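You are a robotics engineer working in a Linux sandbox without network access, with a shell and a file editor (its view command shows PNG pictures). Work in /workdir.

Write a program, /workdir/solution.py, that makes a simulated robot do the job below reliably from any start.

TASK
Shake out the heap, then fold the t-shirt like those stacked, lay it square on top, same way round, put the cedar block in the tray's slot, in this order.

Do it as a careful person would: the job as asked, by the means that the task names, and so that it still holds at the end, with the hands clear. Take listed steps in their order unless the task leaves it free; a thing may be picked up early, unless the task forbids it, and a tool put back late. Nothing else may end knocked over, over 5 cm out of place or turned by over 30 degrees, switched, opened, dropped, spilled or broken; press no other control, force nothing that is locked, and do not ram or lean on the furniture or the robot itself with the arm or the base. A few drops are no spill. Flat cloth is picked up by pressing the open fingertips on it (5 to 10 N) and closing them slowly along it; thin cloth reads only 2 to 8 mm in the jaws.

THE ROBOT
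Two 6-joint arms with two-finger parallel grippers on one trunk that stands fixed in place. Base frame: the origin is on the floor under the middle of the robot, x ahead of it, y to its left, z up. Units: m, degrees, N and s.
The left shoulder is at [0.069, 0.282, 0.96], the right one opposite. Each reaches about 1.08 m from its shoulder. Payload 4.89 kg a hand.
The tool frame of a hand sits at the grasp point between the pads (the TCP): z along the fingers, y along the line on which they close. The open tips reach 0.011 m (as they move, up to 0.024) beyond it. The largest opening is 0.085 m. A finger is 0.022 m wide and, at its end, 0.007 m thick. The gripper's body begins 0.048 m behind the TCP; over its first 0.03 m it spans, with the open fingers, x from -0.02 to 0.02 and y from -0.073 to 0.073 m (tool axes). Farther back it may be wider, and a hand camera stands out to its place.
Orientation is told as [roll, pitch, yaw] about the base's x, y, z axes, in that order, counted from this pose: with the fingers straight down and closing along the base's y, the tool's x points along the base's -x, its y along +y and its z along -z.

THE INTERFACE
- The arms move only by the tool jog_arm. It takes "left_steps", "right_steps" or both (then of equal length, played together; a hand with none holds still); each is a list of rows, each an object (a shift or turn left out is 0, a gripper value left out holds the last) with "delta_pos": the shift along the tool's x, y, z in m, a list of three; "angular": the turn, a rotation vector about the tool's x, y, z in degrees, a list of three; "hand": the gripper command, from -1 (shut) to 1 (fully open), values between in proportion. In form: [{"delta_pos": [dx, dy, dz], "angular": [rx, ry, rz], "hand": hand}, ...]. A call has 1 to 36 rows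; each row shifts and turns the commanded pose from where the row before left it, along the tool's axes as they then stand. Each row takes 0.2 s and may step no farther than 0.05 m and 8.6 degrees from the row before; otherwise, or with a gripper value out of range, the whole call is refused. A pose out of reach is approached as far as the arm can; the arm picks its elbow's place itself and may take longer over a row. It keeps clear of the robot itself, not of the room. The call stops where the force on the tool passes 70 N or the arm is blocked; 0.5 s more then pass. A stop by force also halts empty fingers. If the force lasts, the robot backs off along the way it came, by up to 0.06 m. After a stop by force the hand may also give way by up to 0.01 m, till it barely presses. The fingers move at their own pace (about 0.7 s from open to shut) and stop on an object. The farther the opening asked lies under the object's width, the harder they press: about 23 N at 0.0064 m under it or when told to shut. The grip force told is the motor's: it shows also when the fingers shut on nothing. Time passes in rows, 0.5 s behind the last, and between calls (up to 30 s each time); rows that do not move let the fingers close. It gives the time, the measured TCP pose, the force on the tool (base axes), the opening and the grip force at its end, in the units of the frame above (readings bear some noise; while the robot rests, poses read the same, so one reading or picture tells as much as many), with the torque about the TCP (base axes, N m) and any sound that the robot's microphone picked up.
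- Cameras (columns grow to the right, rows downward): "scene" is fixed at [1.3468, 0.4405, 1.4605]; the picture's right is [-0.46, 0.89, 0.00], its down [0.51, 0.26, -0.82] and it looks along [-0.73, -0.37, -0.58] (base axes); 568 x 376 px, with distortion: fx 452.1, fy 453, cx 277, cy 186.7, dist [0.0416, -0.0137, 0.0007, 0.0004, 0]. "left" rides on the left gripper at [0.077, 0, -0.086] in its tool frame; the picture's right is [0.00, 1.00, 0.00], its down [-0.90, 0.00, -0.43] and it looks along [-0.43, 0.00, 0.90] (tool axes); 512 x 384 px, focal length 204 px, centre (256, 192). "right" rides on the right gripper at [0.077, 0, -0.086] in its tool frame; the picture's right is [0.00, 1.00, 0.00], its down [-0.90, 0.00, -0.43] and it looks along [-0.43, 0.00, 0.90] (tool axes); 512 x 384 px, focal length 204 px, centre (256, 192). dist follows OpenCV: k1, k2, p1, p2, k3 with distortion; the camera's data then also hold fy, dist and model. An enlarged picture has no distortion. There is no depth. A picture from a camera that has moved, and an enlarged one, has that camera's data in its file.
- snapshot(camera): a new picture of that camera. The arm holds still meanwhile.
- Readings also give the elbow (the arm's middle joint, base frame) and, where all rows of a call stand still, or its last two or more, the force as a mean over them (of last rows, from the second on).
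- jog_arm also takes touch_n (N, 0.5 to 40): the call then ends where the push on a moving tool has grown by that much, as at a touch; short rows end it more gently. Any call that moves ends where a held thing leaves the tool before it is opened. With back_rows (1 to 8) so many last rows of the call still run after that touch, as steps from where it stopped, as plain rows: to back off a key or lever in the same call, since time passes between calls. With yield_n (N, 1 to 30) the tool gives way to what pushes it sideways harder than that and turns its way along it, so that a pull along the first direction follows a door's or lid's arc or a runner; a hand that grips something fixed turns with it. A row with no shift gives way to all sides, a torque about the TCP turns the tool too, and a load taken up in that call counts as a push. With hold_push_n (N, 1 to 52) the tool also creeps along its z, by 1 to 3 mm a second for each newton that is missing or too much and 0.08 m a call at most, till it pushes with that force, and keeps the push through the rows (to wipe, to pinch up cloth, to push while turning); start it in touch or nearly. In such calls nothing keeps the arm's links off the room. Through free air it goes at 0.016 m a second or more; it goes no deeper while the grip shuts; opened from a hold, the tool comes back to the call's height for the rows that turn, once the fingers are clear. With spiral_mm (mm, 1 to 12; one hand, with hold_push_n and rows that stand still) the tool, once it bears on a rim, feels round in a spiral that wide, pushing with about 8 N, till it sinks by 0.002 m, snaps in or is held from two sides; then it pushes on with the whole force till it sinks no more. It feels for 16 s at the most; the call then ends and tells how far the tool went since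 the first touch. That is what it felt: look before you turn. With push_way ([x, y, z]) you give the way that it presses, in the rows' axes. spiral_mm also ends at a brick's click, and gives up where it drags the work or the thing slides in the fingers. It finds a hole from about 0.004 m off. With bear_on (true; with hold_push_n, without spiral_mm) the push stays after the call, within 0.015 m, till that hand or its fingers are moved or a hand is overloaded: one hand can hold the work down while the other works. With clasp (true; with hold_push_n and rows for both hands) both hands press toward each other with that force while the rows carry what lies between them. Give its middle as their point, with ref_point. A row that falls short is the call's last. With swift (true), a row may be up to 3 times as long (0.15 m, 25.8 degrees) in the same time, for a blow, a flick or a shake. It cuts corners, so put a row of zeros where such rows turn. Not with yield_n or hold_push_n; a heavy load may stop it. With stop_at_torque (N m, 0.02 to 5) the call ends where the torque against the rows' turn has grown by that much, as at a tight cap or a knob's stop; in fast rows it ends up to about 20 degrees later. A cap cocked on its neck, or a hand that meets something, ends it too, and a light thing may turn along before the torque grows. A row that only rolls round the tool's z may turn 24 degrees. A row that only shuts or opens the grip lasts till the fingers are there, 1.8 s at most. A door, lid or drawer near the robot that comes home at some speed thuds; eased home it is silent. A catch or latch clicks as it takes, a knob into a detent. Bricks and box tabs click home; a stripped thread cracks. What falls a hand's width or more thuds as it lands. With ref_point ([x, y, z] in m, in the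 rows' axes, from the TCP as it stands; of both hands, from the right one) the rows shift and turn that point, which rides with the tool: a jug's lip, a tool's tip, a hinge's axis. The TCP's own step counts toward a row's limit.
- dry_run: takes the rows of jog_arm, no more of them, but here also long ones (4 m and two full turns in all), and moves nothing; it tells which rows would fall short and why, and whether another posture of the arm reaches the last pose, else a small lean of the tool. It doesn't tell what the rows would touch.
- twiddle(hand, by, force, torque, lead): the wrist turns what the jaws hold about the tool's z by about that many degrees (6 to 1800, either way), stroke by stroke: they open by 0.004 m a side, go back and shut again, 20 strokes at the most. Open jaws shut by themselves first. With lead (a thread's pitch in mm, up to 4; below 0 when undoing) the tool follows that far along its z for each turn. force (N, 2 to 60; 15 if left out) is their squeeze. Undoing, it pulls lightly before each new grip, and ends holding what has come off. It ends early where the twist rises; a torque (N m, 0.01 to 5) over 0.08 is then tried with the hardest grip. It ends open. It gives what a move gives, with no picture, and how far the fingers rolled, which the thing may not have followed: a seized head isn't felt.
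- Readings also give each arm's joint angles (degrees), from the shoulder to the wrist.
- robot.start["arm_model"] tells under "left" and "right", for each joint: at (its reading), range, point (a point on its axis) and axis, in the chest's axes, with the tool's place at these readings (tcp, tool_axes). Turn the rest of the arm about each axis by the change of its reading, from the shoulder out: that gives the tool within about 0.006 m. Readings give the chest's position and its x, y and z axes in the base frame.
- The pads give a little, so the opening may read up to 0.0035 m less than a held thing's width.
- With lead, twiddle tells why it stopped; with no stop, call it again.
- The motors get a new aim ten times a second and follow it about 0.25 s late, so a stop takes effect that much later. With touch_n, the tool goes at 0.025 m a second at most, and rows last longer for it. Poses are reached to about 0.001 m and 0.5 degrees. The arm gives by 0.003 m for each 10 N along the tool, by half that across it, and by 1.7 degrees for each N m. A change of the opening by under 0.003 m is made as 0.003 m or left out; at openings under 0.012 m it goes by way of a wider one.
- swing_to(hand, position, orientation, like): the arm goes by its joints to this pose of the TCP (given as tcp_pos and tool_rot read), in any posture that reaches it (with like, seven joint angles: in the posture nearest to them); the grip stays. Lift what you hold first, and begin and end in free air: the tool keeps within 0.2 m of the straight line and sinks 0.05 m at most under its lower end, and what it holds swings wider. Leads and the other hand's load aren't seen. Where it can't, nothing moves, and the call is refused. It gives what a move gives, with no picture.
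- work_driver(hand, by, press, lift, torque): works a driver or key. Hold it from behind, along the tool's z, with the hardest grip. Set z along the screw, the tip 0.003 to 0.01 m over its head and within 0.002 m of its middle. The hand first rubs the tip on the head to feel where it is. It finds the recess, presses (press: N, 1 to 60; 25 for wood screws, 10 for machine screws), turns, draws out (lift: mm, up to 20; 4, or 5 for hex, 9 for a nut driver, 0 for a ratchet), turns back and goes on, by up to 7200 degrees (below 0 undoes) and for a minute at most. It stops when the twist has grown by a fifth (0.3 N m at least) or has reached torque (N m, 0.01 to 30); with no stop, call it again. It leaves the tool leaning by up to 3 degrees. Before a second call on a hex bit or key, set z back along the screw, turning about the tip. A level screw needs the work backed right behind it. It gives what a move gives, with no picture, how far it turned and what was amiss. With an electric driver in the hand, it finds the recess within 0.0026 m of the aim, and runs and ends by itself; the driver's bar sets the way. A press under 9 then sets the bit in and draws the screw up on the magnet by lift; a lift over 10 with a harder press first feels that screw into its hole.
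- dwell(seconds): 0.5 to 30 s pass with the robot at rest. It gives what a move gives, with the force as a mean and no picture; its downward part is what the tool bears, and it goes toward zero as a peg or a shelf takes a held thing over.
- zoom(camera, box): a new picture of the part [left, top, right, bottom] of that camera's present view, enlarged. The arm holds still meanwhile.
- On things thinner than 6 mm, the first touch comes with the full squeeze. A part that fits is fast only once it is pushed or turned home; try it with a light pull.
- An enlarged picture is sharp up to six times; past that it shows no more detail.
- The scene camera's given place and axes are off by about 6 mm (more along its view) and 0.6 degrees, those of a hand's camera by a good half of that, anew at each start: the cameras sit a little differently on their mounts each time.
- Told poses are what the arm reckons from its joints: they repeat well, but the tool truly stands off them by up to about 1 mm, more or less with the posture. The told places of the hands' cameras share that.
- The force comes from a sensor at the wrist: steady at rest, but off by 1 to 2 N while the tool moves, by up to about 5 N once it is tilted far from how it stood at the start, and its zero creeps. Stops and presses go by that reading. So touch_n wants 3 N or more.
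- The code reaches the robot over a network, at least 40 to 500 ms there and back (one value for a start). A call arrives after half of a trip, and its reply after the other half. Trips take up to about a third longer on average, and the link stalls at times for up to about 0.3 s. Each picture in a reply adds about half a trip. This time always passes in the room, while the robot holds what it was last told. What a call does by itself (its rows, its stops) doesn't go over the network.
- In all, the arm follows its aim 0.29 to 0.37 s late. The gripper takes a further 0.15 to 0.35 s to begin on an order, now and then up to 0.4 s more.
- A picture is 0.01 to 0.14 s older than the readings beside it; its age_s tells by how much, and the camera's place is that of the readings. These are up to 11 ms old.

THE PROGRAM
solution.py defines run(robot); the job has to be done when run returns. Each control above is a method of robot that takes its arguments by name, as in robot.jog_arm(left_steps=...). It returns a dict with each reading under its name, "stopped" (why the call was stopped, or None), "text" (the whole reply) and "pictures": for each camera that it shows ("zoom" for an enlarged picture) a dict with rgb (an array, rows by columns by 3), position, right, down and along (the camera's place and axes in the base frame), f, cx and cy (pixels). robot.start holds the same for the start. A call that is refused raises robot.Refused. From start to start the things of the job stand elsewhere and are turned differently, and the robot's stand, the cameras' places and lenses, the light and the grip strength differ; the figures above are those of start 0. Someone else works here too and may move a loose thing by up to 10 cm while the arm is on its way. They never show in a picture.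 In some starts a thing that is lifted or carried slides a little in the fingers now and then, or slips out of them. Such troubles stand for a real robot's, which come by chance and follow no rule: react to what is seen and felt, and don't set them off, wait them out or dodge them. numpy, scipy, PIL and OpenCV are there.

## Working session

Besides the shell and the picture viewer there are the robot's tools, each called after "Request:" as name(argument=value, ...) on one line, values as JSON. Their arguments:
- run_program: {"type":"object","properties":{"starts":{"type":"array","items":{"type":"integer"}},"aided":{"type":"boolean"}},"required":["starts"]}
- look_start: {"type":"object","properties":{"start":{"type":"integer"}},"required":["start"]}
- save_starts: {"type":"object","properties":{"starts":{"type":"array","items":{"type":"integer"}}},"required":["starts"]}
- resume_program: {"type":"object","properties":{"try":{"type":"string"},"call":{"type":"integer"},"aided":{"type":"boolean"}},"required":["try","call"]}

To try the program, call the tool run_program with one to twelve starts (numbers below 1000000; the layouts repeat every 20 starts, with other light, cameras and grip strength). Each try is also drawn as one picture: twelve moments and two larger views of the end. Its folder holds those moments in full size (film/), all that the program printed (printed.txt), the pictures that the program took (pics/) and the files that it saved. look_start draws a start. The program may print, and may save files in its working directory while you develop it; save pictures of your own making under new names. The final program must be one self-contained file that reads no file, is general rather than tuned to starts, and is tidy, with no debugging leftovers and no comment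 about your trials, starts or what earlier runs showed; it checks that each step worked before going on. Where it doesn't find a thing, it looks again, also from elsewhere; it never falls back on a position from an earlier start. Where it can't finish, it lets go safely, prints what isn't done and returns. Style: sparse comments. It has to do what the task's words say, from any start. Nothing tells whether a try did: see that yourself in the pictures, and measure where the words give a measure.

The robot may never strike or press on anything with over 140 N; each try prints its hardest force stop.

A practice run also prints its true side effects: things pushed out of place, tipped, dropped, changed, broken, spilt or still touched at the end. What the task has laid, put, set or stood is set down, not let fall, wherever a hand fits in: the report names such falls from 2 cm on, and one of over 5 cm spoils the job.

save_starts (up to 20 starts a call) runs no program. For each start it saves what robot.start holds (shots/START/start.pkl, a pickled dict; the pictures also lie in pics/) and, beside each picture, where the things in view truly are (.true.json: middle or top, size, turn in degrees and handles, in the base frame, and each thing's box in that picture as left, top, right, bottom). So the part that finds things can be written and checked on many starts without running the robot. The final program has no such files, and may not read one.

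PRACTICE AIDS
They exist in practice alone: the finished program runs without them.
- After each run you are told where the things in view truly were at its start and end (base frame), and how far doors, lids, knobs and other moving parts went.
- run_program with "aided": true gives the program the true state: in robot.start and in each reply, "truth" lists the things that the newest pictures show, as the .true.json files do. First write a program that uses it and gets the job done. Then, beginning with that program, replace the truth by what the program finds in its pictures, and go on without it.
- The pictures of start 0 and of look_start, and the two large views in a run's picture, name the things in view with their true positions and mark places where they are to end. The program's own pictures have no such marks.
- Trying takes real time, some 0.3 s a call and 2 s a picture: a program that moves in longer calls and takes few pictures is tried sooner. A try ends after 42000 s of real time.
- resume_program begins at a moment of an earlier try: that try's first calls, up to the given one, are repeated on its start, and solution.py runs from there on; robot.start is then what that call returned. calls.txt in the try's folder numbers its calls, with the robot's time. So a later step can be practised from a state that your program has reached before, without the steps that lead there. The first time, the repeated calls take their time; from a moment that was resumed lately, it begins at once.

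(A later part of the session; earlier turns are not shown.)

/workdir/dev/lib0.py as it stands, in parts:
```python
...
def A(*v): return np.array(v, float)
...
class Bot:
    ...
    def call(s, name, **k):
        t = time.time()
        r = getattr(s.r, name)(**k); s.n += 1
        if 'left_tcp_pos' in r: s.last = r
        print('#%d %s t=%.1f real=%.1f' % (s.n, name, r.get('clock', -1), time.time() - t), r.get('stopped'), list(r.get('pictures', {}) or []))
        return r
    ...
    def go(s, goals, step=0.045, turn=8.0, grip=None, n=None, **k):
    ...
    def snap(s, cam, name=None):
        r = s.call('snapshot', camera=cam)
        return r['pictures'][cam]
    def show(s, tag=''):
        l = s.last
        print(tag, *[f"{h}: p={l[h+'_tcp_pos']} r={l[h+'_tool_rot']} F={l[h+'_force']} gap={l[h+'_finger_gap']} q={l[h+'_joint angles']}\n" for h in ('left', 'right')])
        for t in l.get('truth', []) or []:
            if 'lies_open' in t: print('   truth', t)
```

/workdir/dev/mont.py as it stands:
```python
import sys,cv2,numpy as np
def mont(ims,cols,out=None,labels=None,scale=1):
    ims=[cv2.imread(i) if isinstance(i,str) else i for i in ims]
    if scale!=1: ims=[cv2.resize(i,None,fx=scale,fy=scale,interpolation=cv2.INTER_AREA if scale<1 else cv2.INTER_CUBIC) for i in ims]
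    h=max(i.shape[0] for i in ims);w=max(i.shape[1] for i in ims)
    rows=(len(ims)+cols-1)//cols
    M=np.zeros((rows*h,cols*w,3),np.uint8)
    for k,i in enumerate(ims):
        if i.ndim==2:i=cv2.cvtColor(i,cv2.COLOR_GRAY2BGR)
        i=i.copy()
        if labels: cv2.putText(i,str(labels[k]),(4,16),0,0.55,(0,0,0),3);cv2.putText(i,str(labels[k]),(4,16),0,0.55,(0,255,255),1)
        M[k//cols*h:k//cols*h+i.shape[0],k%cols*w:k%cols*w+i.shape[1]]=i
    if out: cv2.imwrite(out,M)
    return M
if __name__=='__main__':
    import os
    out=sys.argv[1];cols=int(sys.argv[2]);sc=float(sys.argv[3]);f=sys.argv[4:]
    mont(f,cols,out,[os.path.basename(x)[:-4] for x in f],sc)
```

Request:
run_program(starts=[0], aided=true)

```text
start 0: the program ran to its end; ended at 24 s after 17 calls; force stops 0; side effects: child tee is still touched; picture: runs/003_start0/film.png
truly, at the start (base frame, m): yellow t-shirt middle [0.821, 0.065, 0.887], its own corners (two of the hem, then the upper outer ends) [[0.888, 0.097, 0.854], [0.819, 0.099, 0.852], [0.757, 0.137, 0.855], [0.856, -0.025, 0.855]], the middle of its top edge [0.758, 0.02, 0.859], 18% lying open; cedar block middle [0.726, -0.266, 0.86], turned -108.0 degrees; tray's slot top [0.772, 0.398, 0.858], turned -94.0 degrees; folded green t-shirt middle [0.782, 0.549, 0.909], turned -93.0 degrees; wooden tray middle [0.779, 0.507, 0.859], turned -94.0 degrees; folded white t-shirt middle [0.784, 0.554, 0.888], turned -92.0 degrees; folded blue t-shirt middle [0.778, 0.548, 0.868], turned -95.0 degrees
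truly, at the end (base frame, m): yellow t-shirt middle [0.757, 0.078, 1.097], its own corners (two of the hem, then the upper outer ends) [[0.768, 0.138, 1.008], [0.754, 0.066, 1.093], [0.666, 0.081, 1.08], [0.837, 0.103, 0.932]], the middle of its top edge [0.724, 0.015, 1.012], 14% lying open; cedar block middle [0.726, -0.266, 0.86], turned -108.0 degrees; tray's slot top [0.772, 0.398, 0.858], turned -94.0 degrees
truly, parts that move: eyelet press lever turns from 0 (shut) to 50 (open) degrees: -0 at the start, -0 to -0 on the way, -0 at the end; work table third drawer slides from 0 (shut) to 296 (open) mm: 0 at the start, 0 to 0 on the way, 0 at the end; eyelet press ram slides from 0 (shut) to 22 (open) mm: -0 at the start, -0 to -0 on the way, -0 at the end; work table second drawer slides from 0 (shut) to 296 (open) mm: 0 at the start, 0 to 0 on the way, 0 at the end
.4] gap=0.0852 q=[-1.9, -3.1, 0.0, 69.3, 66.2, 89.9, -2.1]

   truth {'name': 'yellow t-shirt', 'centre': [0.821, 0.065, 0.881], 'corners': [[0.764, 0.147, 0.857], [0.75, 0.027, 0.852], [0.889, -0.024, 0.876], [0.87, 0.129, 0.893]], 'top_z': 0.941, 'own_corners': [[0.888, 0.097, 0.854], [0.819, 0.099, 0.852], [0.756, 0.138, 0.855], [0.856, -0.025, 0.855]], 'lies_open': 0.19, 'neck': [0.757, 0.021, 0.858]}
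#11 jog_arm t=18.9 real=86.1 None []
 left: p=[0.8091, 0.0689, 0.9241] r=[0.0, 0.2, 0.0] F=[0.5, 0.3, 0.4] gap=0.0108 q=[15.8, 51.0, 0.0, 48.0, 98.8, 90.0, 15.8]
 right: p=[0.5002, -0.3003, 1.3006] r=[0.1, 0.0, 0.2] F=[-0.3, 0.0, 0.5] gap=0.0852 q=[-1.9, -3.1, 0.0, 69.3, 66.2, 89.9, -2.1]

   truth {'name': 'yellow t-shirt', 'centre': [0.821, 0.062, 0.879], 'corners': [[0.756, 0.135, 0.857], [0.757, 0.02, 0.858], [0.889, -0.025, 0.876], [0.888, 0.11, 0.865]], 'top_z': 0.941, 'own_corners': [[0.888, 0.097, 0.854], [0.818, 0.099, 0.852], [0.756, 0.135, 0.857], [0.856, -0.025, 0.855]], 'lies_open': 0.18, 'neck': [0.757, 0.02, 0.858]}
#12 jog_arm t=20.9 real=66.2 None []
 left: p=[0.7819, 0.07, 1.1535] r=[-0.1, 0.1, 0.0] F=[0.2, -0.2, -0.1] gap=0.0108 q=[16.2, 57.2, 0.0, 1.1, 58.3, 89.9, 16.2]
 right: p=[0.5002, -0.3002, 1.3006] r=[0.1, 0.0, 0.2] F=[0.0, -0.1, 0.4] gap=0.0852 q=[-1.9, -3.1, 0.0, 69.3, 66.2, 89.9, -2.1]

   truth {'name': 'yellow t-shirt', 'centre': [0.791, 0.072, 1.043], 'corners': [[0.695, 0.045, 1.042], [0.769, -0.016, 0.955], [0.881, 0.142, 0.947], [0.795, 0.142, 0.98]], 'top_z': 1.17, 'own_corners': [[0.802, 0.133, 0.955], [0.788, 0.061, 1.039], [0.7, 0.077, 1.027], [0.859, 0.103, 0.877]], 'lies_open': 0.13, 'neck': [0.762, 0.005, 0.959]}
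#13 snapshot t=-1.0 real=9.4 None ['scene']
#14 snapshot t=-1.0 real=14.3 None ['left']
#15 jog_arm t=23.2 real=50.2 None []
#16 snapshot t=-1.0 real=12.4 None ['scene']
#17 snapshot t=-1.0 real=12.2 None ['right']
 left: p=[0.7463, 0.076, 1.2077] r=[-0.3, -0.3, 0.1] F=[0.4, -0.1, -0.4] gap=0.0108 q=[16.5, 52.5, 0.0, 1.4, 54.3, 89.8, 16.6]
 right: p=[0.4874, -0.2872, 1.2751] r=[15.0, -0.3, 0.2] F=[0.1, -0.3, 0.2] gap=0.0852 q=[-8.7, -7.8, 0.0, 78.2, 68.3, 75.1, -9.2]

   truth {'name': 'yellow t-shirt', 'centre': [0.76, 0.08, 1.097], 'corners': [[0.661, 0.057, 1.09], [0.75, -0.005, 0.985], [0.869, 0.119, 0.948], [0.851, 0.159, 1.012]], 'top_z': 1.224, 'own_corners': [[0.768, 0.14, 1.01], [0.757, 0.067, 1.093], [0.668, 0.078, 1.079], [0.852, 0.112, 0.937]], 'lies_open': 0.15, 'neck': [0.73, 0.017, 1.01]}
```

```bash
cd /workdir && cat runs/003_start0/printed.txt | cut -c1-400 | head -70; cat runs/003_start0/calls.txt | cut -c1-200; ls runs/003_start0 runs/003_start0/*/
```

```text
<class 'list'> [{'name': 'yellow t-shirt', 'centre': [0.821, 0.065, 0.887], 'corners': [[0.765, 0.146, 0.857], [0.751, 0.027, 0.852], [0.889, -0.024, 0.876], [0.887, 0.11, 0.864]], 'top_z': 0.964, 'own_corners': [[0.888, 0.097, 0.854], [0.819, 0.099, 0.852], [0.757, 0.137, 0.855], [0.856, -0.025, 0.855]], 'lies_open': 0.18, 'neck': [0.758, 0.02, 0.859]}, {'name': 'cedar block', 'centre': [0.726, -
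#1 jog_arm t=3.1 real=14.0 None []
clock: 3.1
left_tcp_pos: [0.7497, 0.5201, 1.1508]
left_tool_rot: [0.0, 0.0, 0.0]
left_force: [-0.3, 0.4, 0.4]
left_wrist_torque: [-0.05, -0.04, 0.01]
left_finger_gap: 0.0852
left_grasp_force: 0.1
left_joint angles: [-19.3, 27.4, 0.0, 54.4, 81.9, 90.0, -19.3]
left_elbow: [0.2469, 0.4779, 1.3371]
right_tcp_pos: [0.7281, -0.0304, 1.1974]
right_tool_rot: [0.0, 0.0, 0.0]
right_force: [0.1, 0.4, 0.2]
right_wrist_torque: [-0.08, 0.05, 0.0]
right_finger_gap: 0.0852
right_grasp_force: 0.0
right_joint angles: [20.2, 53.5, 0.0, 1.1, 54.7, 90.0, 20.3]
right_elbow: [0.3779, -0.295, 1.213]
right hand out of reach, approached as far as the arm can: row 7 (row 7: joint 3 at its end (1 is at the shoulder); short by 0.015 m and 0.0 degrees)
left joints allow a turn about the tool's z of: [150.0, -190.0]
right joints allow a turn about the tool's z of: [150.0, -190.0]
chest position: [-0.0, 0.0, 0.96]
chest axes: [[1.0, 0.0, 0.0], [0.0, 1.0, 0.0], [0.0, 0.0, 1.0]]
dict_keys(['stopped', 'text', 'clock', 'left_tcp_pos', 'left_tool_rot', 'left_force', 'left_wrist_torque', 'left_finger_gap', 'left_grasp_force', 'left_joint angles', 'left_elbow', 'right_tcp_pos', 'right_tool_rot', 'right_force', 'right_wrist_torque', 'right_finger_gap', 'right_grasp_force', 'right_joint angles', 'right_elbow', 'right hand out of reach, approached as far as the arm can', "left jo
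#2 snapshot t=-1.0 real=2.3 None ['left']
#3 snapshot t=-1.0 real=2.5 None ['right']
#4 zoom t=-1.0 real=2.6 None ['zoom']
2.56 times; it has an f, cx and cy of its own {'position': array([0.6732, 0.5204, 1.2365]), 'right': array([5.e-04, 1.e+00, 2.e-04]), 'down': array([ 9.023e-01, -4.000e-04,  4.311e-01]), 'along': array([ 0.4311,  0.    , -0.9023]), 'f': 521.3, 'cx': 256.0, 'cy': 158.7, 'age_s': 0.044} (384, 512, 3)
#5 zoom t=-1.0 real=2.6 None ['zoom']
#6 jog_arm t=7.8 real=14.0 None []
#7 snapshot t=-1.0 real=3.2 None ['left']
#8 snapshot t=-1.0 real=2.5 None ['right']
#9 jog_arm t=12.7 real=16.6 None []
 left: p=[0.8095, 0.072, 1.0501] r=[0.1, 0.2, 0.0] F=[0.1, -0.1, 0.1] gap=0.0852 q=[15.6, 50.8, 0.0, 29.8, 80.4, 90.0, 15.6]
 right: p=[0.5002, -0.3003, 1.3006] r=[0.1, 0.0, 0.2] F=[0.0, 0.1, 0.5] gap=0.0852 q=[-1.9, -3.1, 0.0, 69.3, 66.2, 89.9, -2.1]

   truth {'name': 'yellow t-shirt', 'centre': [0.821, 0.065, 0.887], 'corners': [[0.765, 0.146, 0.857], [0.751, 0.027, 0.852], [0.889, -0.024, 0.876], [0.887, 0.11, 0.864]], 'top_z': 0.964, 'own_corners': [[0.888, 0.097, 0.854], [0.819, 0.099, 0.852], [0.757, 0.137, 0.855], [0.856, -0.025, 0.855]], 'lies_open': 0.18, 'neck': [0.758, 0.02, 0.859]}
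#10 jog_arm t=15.8 real=39.8 None []
 left: p=[0.8091, 0.0688, 0.9239] r=[0.1, 0.2, 0.0] F=[0.4, -0.1, 0.3] gap=0.0852 q=[15.8, 51.0, 0.0, 48.0, 98.8, 90.0, 15.8]
 right: p=[0.5002, -0.3003, 1.3006] r=[0.1, 0.0, 0.2] F=[-0.1, 0.2, 0.4] gap=0.0852 q=[-1.9, -3.1, 0.0, 69.3, 66.2, 89.9, -2.1]

   truth {'name': 'yellow t-shirt', 'centre': [0.821, 0.065, 0.881], 'corners': [[0.764, 0.147, 0.857], [0.75, 0.027, 0.852], [0.889, -0.024, 0.876], [0.87, 0.129, 0.893]], 'top_z': 0.941, 'own_corners': [[0.888, 0.097, 0.854], [0.819, 0.099, 0.852], [0.756, 0.138, 0.855], [0.856, -0.025, 0.855]], 'lies_open': 0.19, 'neck': [0.757, 0.021, 0.858]}
#11 jog_arm t=18.9 real=86.1 None []
 left: p=[0.8091, 0.0689, 0.9241] r=[0.0, 0.2, 0.0] F=[0.5, 0.3, 0.4] gap=0.0108 q=[15.8, 51.0, 0.0, 48.0, 98.8, 90.0, 15.8]
 right: p=[0.5002, -0.3003, 1.3006] r=[0.1, 0.0, 0.2] F=[-0.3, 0.0, 0.5] gap=0.0852 q=[-1.9, -3.1, 0.0, 69.3, 66.2, 89.9, -2.1]

   truth {'name': 'yellow t-shirt', 'centre': [0.821, 0.062, 0.879], 'corners': [[0.756, 0.135, 0.857], [0.757, 0.02, 0.858], [0.889, -0.025, 0.876], [0.888, 0.11, 0.865]], 'top_z': 0.941, 'own_corners': [[0.888, 0.097, 0.854], [0.818, 0.099, 0.852], [0.756, 0.135, 0.857], [0.856, -0.025, 0.855]], 'lies_open': 0.18, 'neck': [0.757, 0.02, 0.858]}
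#12 jog_arm t=20.9 real=66.2 None []
 left: p=[0.7819, 0.07, 1.1535] r=[-0.1, 0.1, 0.0] F=[0.2, -0.2, -0.1] gap=0.0108 q=[16.2, 57.2, 0.0, 1.1, 58.3, 89.9, 16.2]
 right: p=[0.5002, -0.3002, 1.3006] r=[0.1, 0.0, 0.2] F=[0.0, -0.1, 0.4] gap=0.0852 q=[-1.9, -3.1, 0.0, 69.3, 66.2, 89.9, -2.1]

   truth {'name': 'yellow t-shirt', 'centre': [0.791, 0.072, 1.043], 'corners': [[0.695, 0.045, 1.042], [0.769, -0.016, 0.955], [0.881, 0.142, 0.947], [0.795, 0.142, 0.98]], 'top_z': 1.17, 'own_corners': [[0.802, 0.133, 0.955], [0.788, 0.061, 1.039], [0.7, 0.077, 1.027], [0.859, 0.103, 0.877]], 'lies_open': 0.13, 'neck': [0.762, 0.005, 0.959]}
#13 snapshot t=-1.0 real=9.4 None ['scene']
#14 snapshot t=-1.0 real=14.3 None ['left']
#15 jog_arm t=23.2 real=50.2 None []
#16 snapshot t=-1.0 real=12.4 None ['scene']
#17 snapshot t=-1.0 real=12.2 None ['right']
 left: p=[0.7463, 0.076, 1.2077] r=[-0.3, -0.3, 0.1] F=[0.4, -0.1, -0.4] gap=0.0108 q=[16.5, 52.5, 0.0, 1.4, 54.3, 89.8, 16.6]
 right: p=[0.4874, -0.2872, 1.2751] r=[15.0, -0.3, 0.2] F=[0.1, -0.3, 0.2] gap=0.0852 q=[-8.7, -7.8, 0.0, 78.2, 68.3, 75.1, -9.2]

   truth {'name': 'yellow t-shirt', 'centre': [0.76, 0.08, 1.097], 'corners': [[0.661, 0.057, 1.09], [0.75, -0.005, 0.985], [0.869, 0.119, 0.948], [0.851, 0.159, 1.012]], 'top_z': 1.224, 'own_corners': [[0.768, 0.14, 1.01], [0.757, 0.067, 1.093], [0.668, 0.078, 1.079], [0.852, 0.112, 0.937]], 'lies_open': 0.15, 'neck': [0.73, 0.017, 1.01]}
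1 3.1 s jog_arm
2 3.4 s snapshot
3 3.8 s snapshot
4 4.2 s zoom
5 4.5 s zoom
6 7.8 s jog_arm
7 8.1 s snapshot
8 8.5 s snapshot
9 12.7 s jog_arm
10 15.8 s jog_arm
11 18.9 s jog_arm
12 20.9 s jog_arm
13 21.2 s snapshot
14 21.7 s snapshot
15 23.2 s jog_arm
16 23.6 s snapshot
17 23.9 s snapshot
runs/003_start0:
calls.txt
film
film.png
pics
printed.txt
solution.py

runs/003_start0/film/:
00_0s.png
01_8s.png
02_8s.png
03_16s.png
04_16s.png
05_21s.png
06_21s.png
07_21s.png
08_21s.png
09_24s.png
10_24s.png
11_24s.png

runs/003_start0/pics/:
000_left.json
000_left.png
000_right.json
000_right.png
000_scene.json
000_scene.png
002_left.json
002_left.png
003_right.json
003_right.png
004_zoom.json
004_zoom.png
005_zoom.json
005_zoom.png
008_left.json
008_left.png
009_right.json
009_right.png
016_scene.json
016_scene.png
017_left.json
017_left.png
019_scene.json
019_scene.png
020_right.json
020_right.png
```

View /workdir/runs/003_start0/film.png

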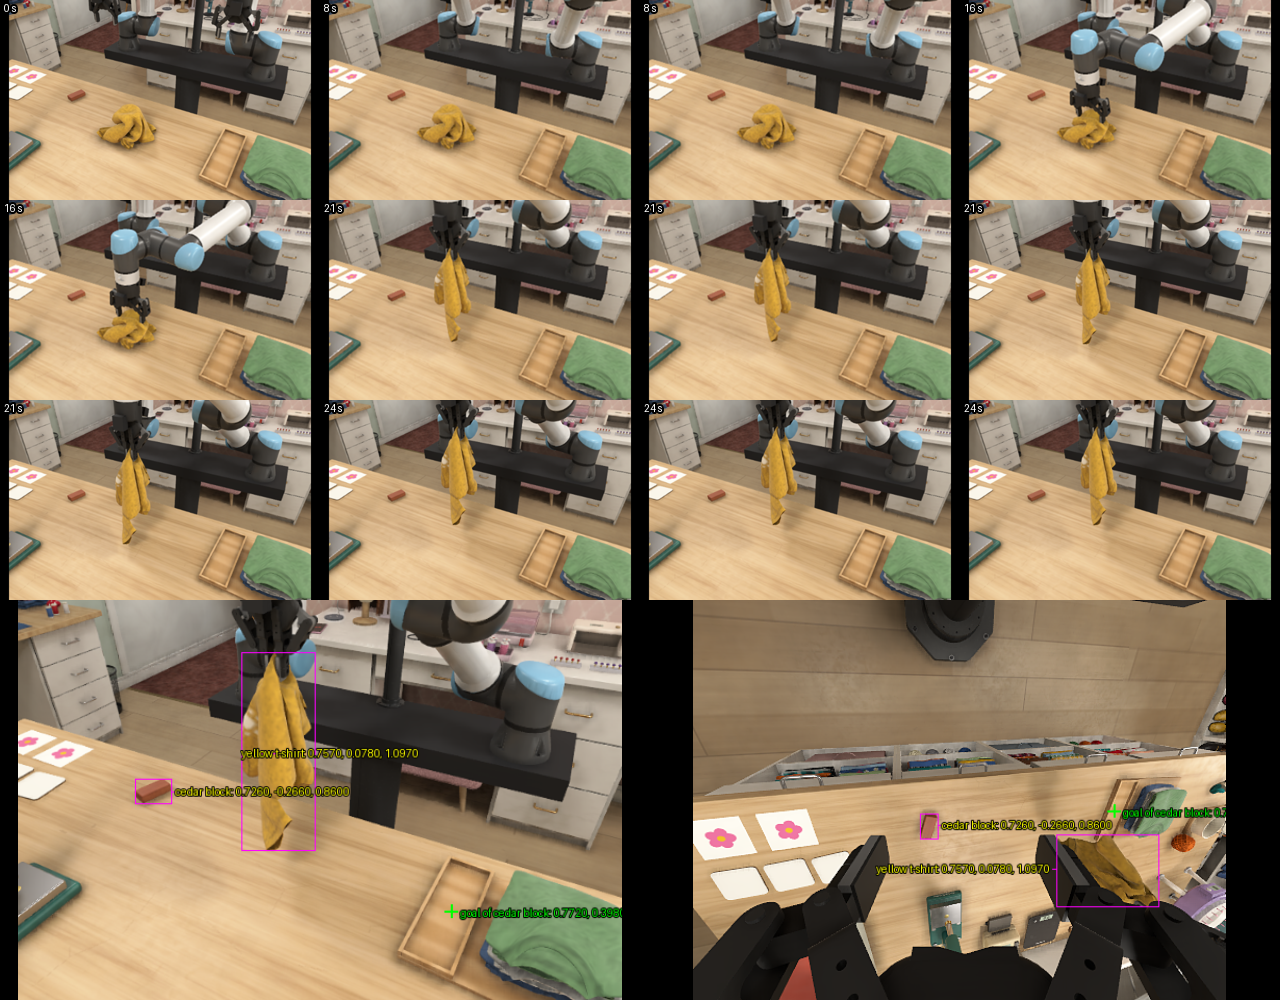

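View /workdir/dev/a.png

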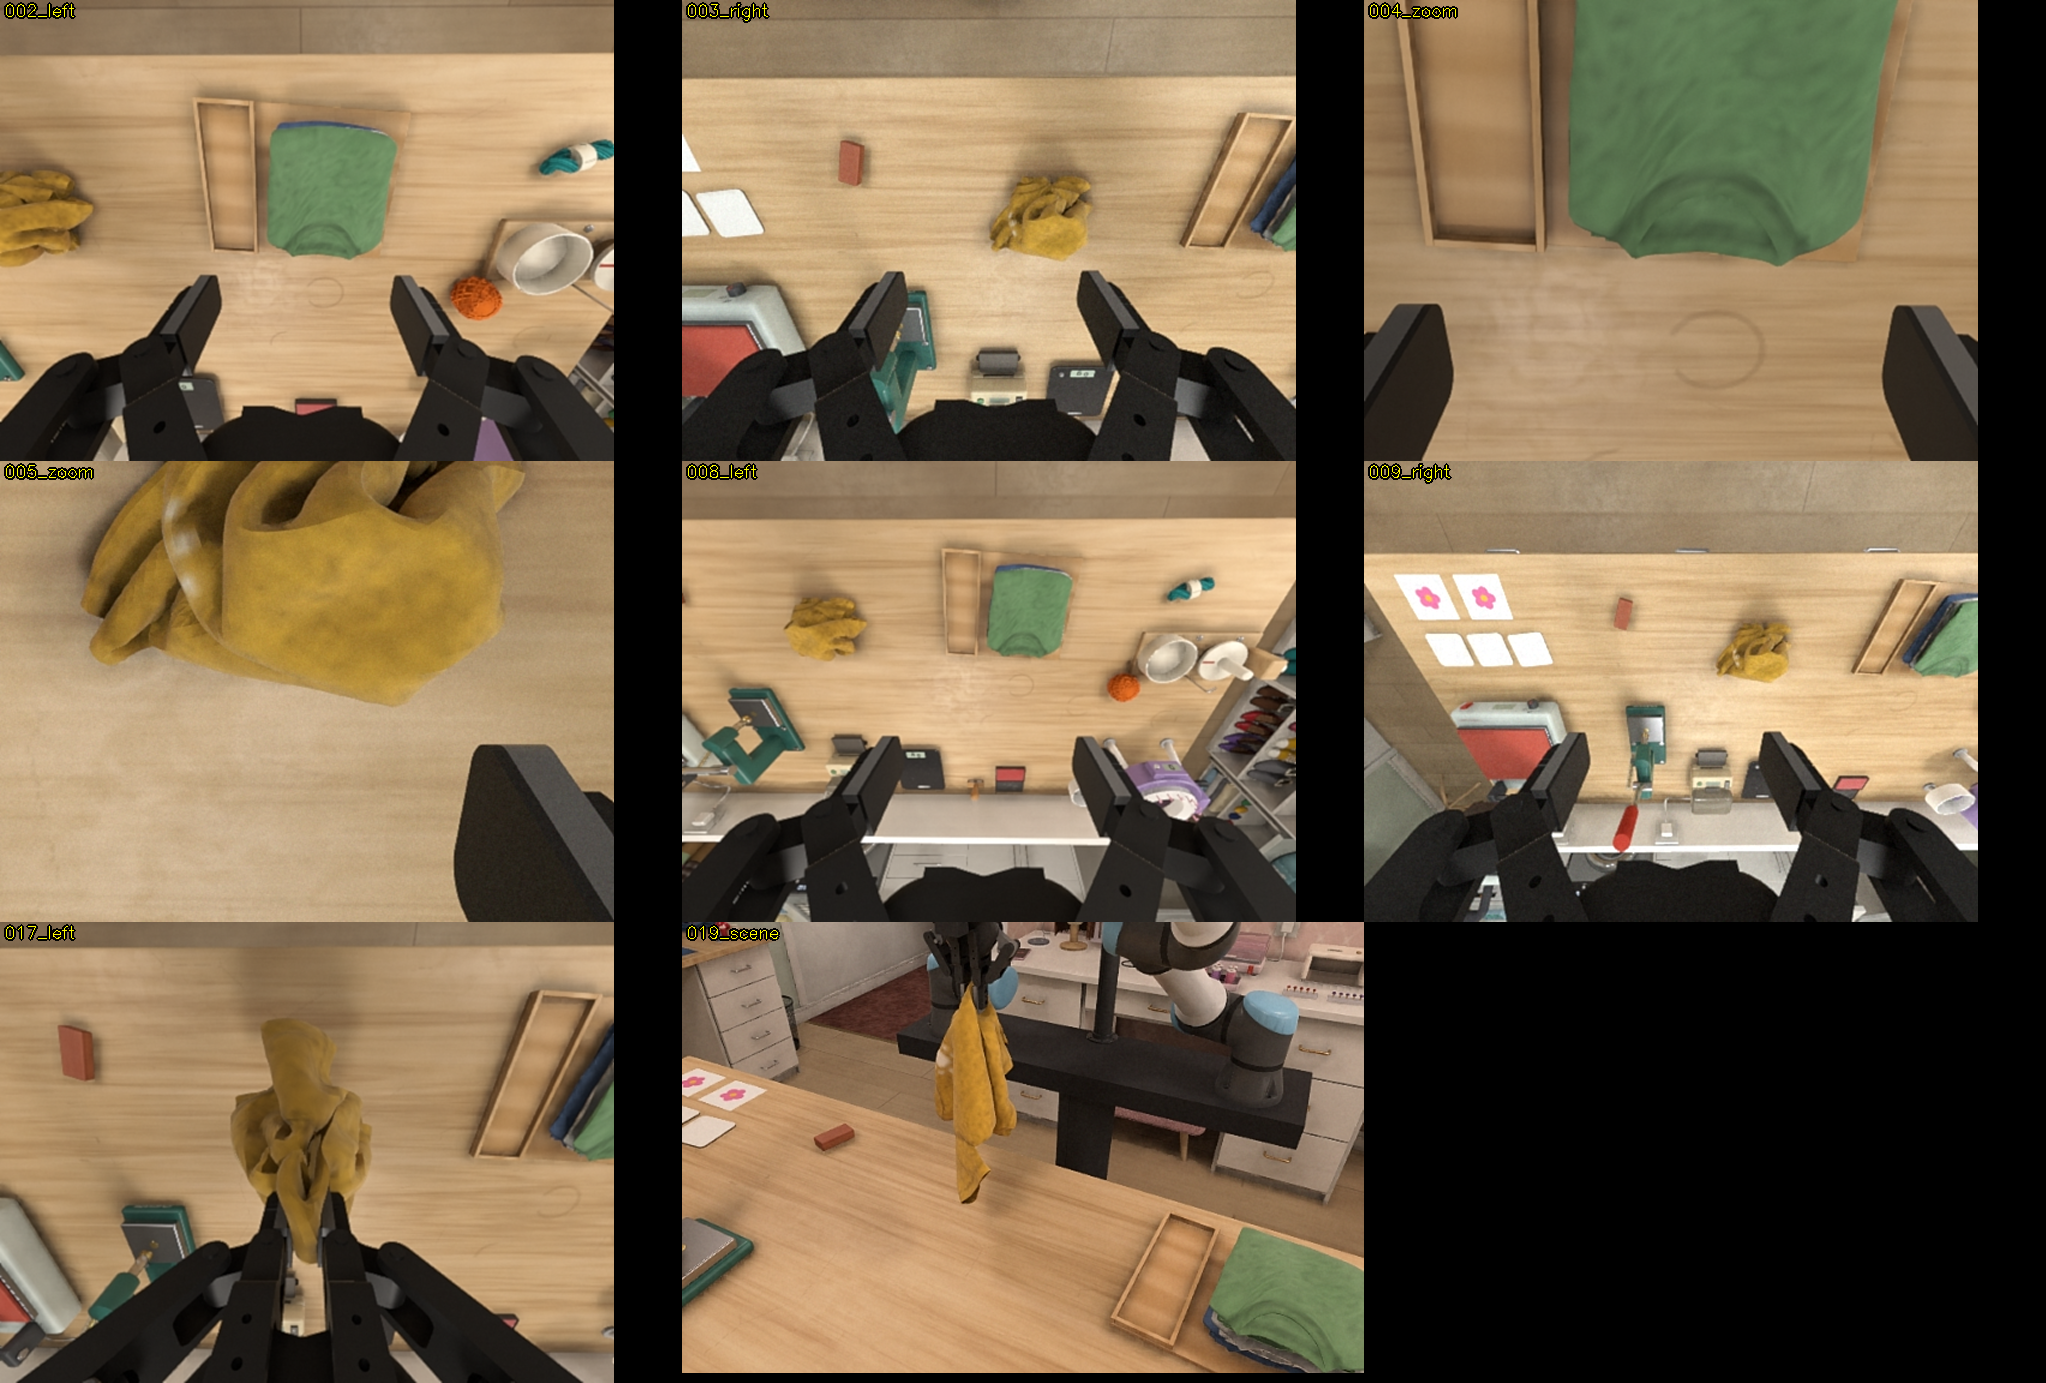

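```bash
cd /workdir && cat > dev/tools.py <<'E'
import json,pickle,glob,os,sys
import numpy as np,cv2
from scipy.spatial.transform import Rotation as Rot
sys.path.insert(0,'/workdir/dev')
from mont import mont
R0=np.diag([-1.,1,-1])
def rpy(r=0,p=0,y=0): return Rot.from_euler('xyz',[r,p,y],degrees=True).as_matrix()@R0
def load(path):
    d=json.load(open(path[:-4]+'.json'))
    for k in ('position','right','down','along'): d[k]=np.array(d[k])
    d['rgb']=cv2.imread(path)[:,:,::-1].copy()
    return d
def project(c,P):
    Q=np.asarray(P,float)-c['position']
    z=Q@c['along'];x=Q@c['right']/z;y=Q@c['down']/z
    if c.get('dist') is not None:
        k1,k2,p1,p2,k3=c['dist'];r2=x*x+y*y;g=1+k1*r2+k2*r2**2+k3*r2**3
        x,y=x*g+2*p1*x*y+p2*(r2+2*x*x),y*g+p1*(r2+2*y*y)+2*p2*x*y
    return np.stack([c['cx']+c['f']*x,c['cy']+c.get('fy',c['f'])*y],-1)
def ortho(c,z=0.85,x0=0.5,x1=1.25,y0=-0.45,y1=0.75,res=0.001,grid=True):
    X,Y=np.meshgrid(np.arange(x1,x0,-res),np.arange(y1,y0,-res),indexing='ij')
    uv=project(c,np.stack([X,Y,np.full_like(X,z)],-1)).astype(np.float32)
    im=cv2.remap(c['rgb'],uv[...,0]-0.5,uv[...,1]-0.5,cv2.INTER_LINEAR)[:,:,::-1].copy()
    if grid:
        for x in np.arange(np.ceil(x0*10)/10,x1,0.1):
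            v=int(round((x1-x)/res));im[v:v+1,::4]=(255,0,0);cv2.putText(im,'%.1f'%x,(2,v-2),0,0.4,(255,0,0),1)
        for y in np.arange(np.ceil(y0*10)/10,y1,0.1):
            u=int(round((y1-y)/res));im[::4,u:u+1]=(255,0,0);cv2.putText(im,'%.1f'%y,(u+2,im.shape[0]-4),0,0.4,(255,0,0),1)
    return im
M=pickle.load(open('/workdir/shots/0/start.pkl','rb'))['arm_model']
class Arm:
    def __init__(s,h):
        m=M[h];k=[0,1,3,4,5,6]
        s.at=np.array(m['at'])[k];s.rng=np.array(m['range'])[k];s.pt=np.array(m['point'])[k]+[0,0,0.96];s.ax=np.array(m['axis'])[k]
        s.ax/=np.linalg.norm(s.ax,axis=1)[:,None]
        s.tcp=np.array(m['tcp'])+[0,0,0.96];s.R=np.array(m['tool_axes']).T
    def fk(s,q):
        R=np.eye(3);t=np.zeros(3);pts=[];axs=[]
        for i in range(6):
            p=R@s.pt[i]+t;a=R@s.ax[i];pts.append(p);axs.append(a)
            D=Rot.from_rotvec(a*np.radians(q[i]-s.at[i])).as_matrix()
            R=D@R;t=D@(t-p)+p
        return R@s.tcp+t,R@s.R,np.array(pts),np.array(axs)
    def ik(s,p,R,q=None,it=60):
        q=(s.at if q is None else np.array(q,float)).copy()
        for _ in range(it):
            p0,R1,pts,axs=s.fk(q)
            e=np.r_[p-p0,0.3*Rot.from_matrix(R@R1.T).as_rotvec()]
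            if np.linalg.norm(e)<1e-4:break
            J=np.r_[np.cross(axs,p0-pts).T,0.3*axs.T]
            d=np.degrees(J.T@np.linalg.solve(J@J.T+1e-4*np.eye(6),e))
            d*=min(1,12/np.abs(d).max())
            q=np.clip(q+d,s.rng[:,0],s.rng[:,1])
        return q,np.linalg.norm(e)
E
python3 -c "
from dev.tools import *
P='runs/003_start0/pics/'
mont([ortho(load(P+'009_right.png'),x1=1.4,res=0.0012),ortho(load(P+'008_left.png'),x1=1.4,res=0.0012)],2,'dev/a.png')
for h in ('left','right'):
    a=Arm(h);print(h,a.pt,a.ax)
    for pitch in (0,-20,-40,-60):
      for z in (0.86,1.1,1.3,1.45):
        out=[]
        for y in (-0.2,-0.1,0,0.1,0.2,0.3,0.5):
            q=None;best=0
            for x in np.arange(0.45,1.2,0.01):
                q,e=a.ik(np.array([x,y,z]),rpy(0,pitch,0),q,25)
                if e<1e-3 and q[2]>12:best=x
                elif best:break
            out.append(round(best,2))
        print(h,pitch,z,*out)
"
```

```text
left [[0.06   0.42   0.96  ]
 [0.0688 0.2823 0.96  ]
 [0.0355 0.4114 1.3843]
 [0.4263 0.4363 1.4016]
 [0.4344 0.3096 1.4016]
 [0.5342 0.3159 1.3017]] [[ 0.00000000e+00  0.00000000e+00 -1.00000000e+00]
 [-6.35984431e-02  9.97975570e-01  0.00000000e+00]
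 [-6.35984431e-02  9.97975570e-01  0.00000000e+00]
 [ 6.35984431e-02 -9.97975570e-01  0.00000000e+00]
 [ 9.97975490e-01  6.35984380e-02  3.99990176e-04]
 [-3.99999966e-04  9.99999915e-05  9.99999915e-01]]
left 0 0.86 0.72 0.8 0.86 0.91 0.94 0.96 0.96
left 0 1.1 0.6 0.7 0.77 0.82 0.85 0.87 0.88
left 0 1.3 0 0.49 0.59 0.66 0.7 0.72 0.73
left 0 1.45 0 0 0 0 0.47 0.51 0.52
left -20 0.86 0.81 0.89 0.95 0.99 1.02 1.04 1.05
left -20 1.1 0.71 0.8 0.87 0.92 0.95 0.98 0.98
left -20 1.3 0.49 0.63 0.72 0.78 0.82 0.85 0.85
left -20 1.45 0 0 0.48 0.58 0.64 0.67 0.68
left -40 0.86 0.87 0.95 1.01 1.05 1.08 1.1 1.11
left -40 1.1 0.81 0.89 0.96 1.01 1.04 1.06 1.06
left -40 1.3 0.65 0.76 0.84 0.9 0.94 0.96 0.96
left -40 1.45 0 0.55 0.67 0.75 0.8 0.83 0.83
left -60 0.86 0.89 0.97 1.03 1.08 1.11 1.13 1.13
left -60 1.1 0.86 0.95 1.01 1.06 1.09 1.11 1.12
left -60 1.3 0.75 0.86 0.93 0.98 1.02 1.04 1.04
left -60 1.45 0.57 0.71 0.81 0.87 0.91 0.94 0.94
right [[ 0.06   -0.42    0.96  ]
 [ 0.0415 -0.2832  0.96  ]
 [ 0.0443 -0.4151  1.3847]
 [ 0.4326 -0.3626  1.3738]
 [ 0.4156 -0.2367  1.3738]
 [ 0.5146 -0.2233  1.2738]] [[ 0.00000000e+00  0.00000000e+00  1.00000000e+00]
 [-1.33997521e-01  9.90981667e-01  0.00000000e+00]
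 [-1.33997521e-01  9.90981667e-01  0.00000000e+00]
 [ 1.33997521e-01 -9.90981667e-01  0.00000000e+00]
 [-9.90981489e-01 -1.33997497e-01  5.99988792e-04]
 [-6.99999703e-04  5.99999745e-04 -9.99999575e-01]]
right 0 0.86 0.94 0.91 0.86 0.8 0.72 0.61 0
right 0 1.1 0.85 0.82 0.77 0.7 0.6 0.46 0
right 0 1.3 0.7 0.66 0.59 0.49 0 0 0
right 0 1.45 0.47 0 0 0 0 0 0
right -20 0.86 1.02 0.99 0.95 0.89 0.81 0.7 0
right -20 1.1 0.95 0.92 0.87 0.8 0.71 0.58 0
right -20 1.3 0.82 0.78 0.72 0.63 0.49 0 0
right -20 1.45 0.64 0.58 0.48 0 0 0 0
right -40 0.86 1.08 1.05 1.01 0.95 0.87 0.76 0
right -40 1.1 1.04 1.01 0.96 0.89 0.81 0.68 0
right -40 1.3 0.94 0.9 0.84 0.76 0.65 0 0
right -40 1.45 0.8 0.75 0.67 0.55 0 0 0
right -60 0.86 1.11 1.07 1.03 0.97 0.89 0.78 0
right -60 1.1 1.09 1.06 1.01 0.95 0.86 0.75 0
right -60 1.3 1.02 0.98 0.93 0.85 0.75 0.6 0
right -60 1.45 0.91 0.87 0.81 0.71 0.57 0 0
```

View /workdir/dev/a.png

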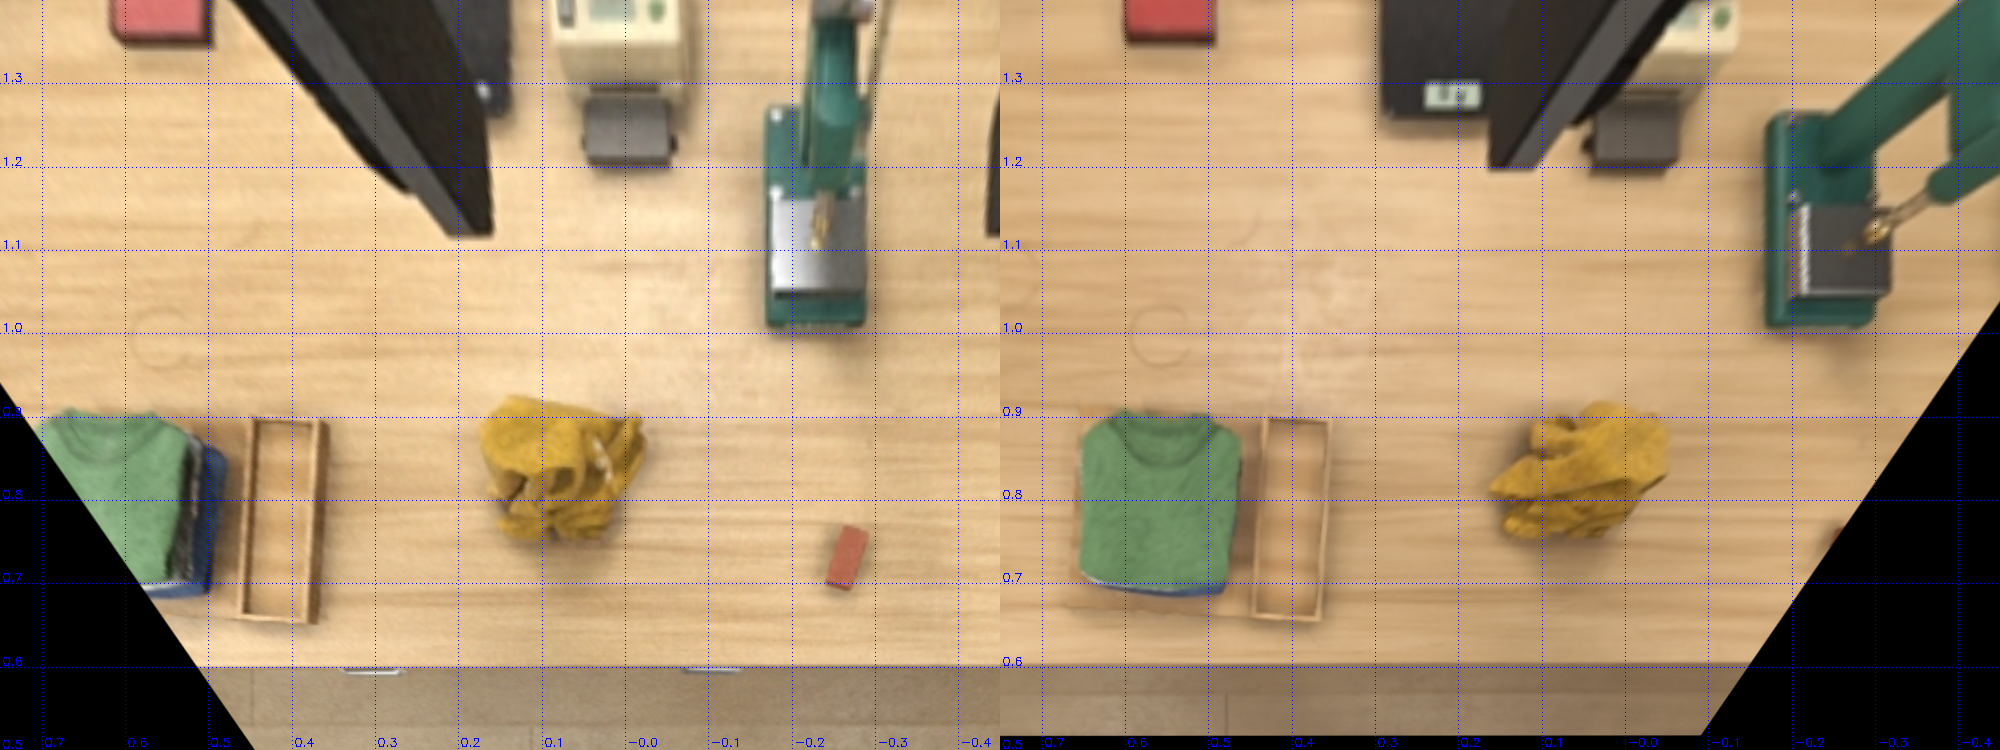

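```bash
cd /workdir && cat > dev/e2.py <<'E'
def run(robot):
    print('T0', time.time() % 100000)
    b = Bot(robot)
    b.go({'left': (A(0.78, 0.46, 1.13), rpy(0, 5, 0)), 'right': (A(0.72, -0.15, 1.13), rpy(0, 0, 0))}, step=0.09, turn=16, swift=True)
    b.snap('left'); b.snap('right')
    b.call('zoom', camera='left', box=[156, 100, 386, 272])
    b.show()
    print('T1', time.time() % 100000)
E
cat dev/lib0.py dev/e2.py > solution.py
```

```text
(no output)
```

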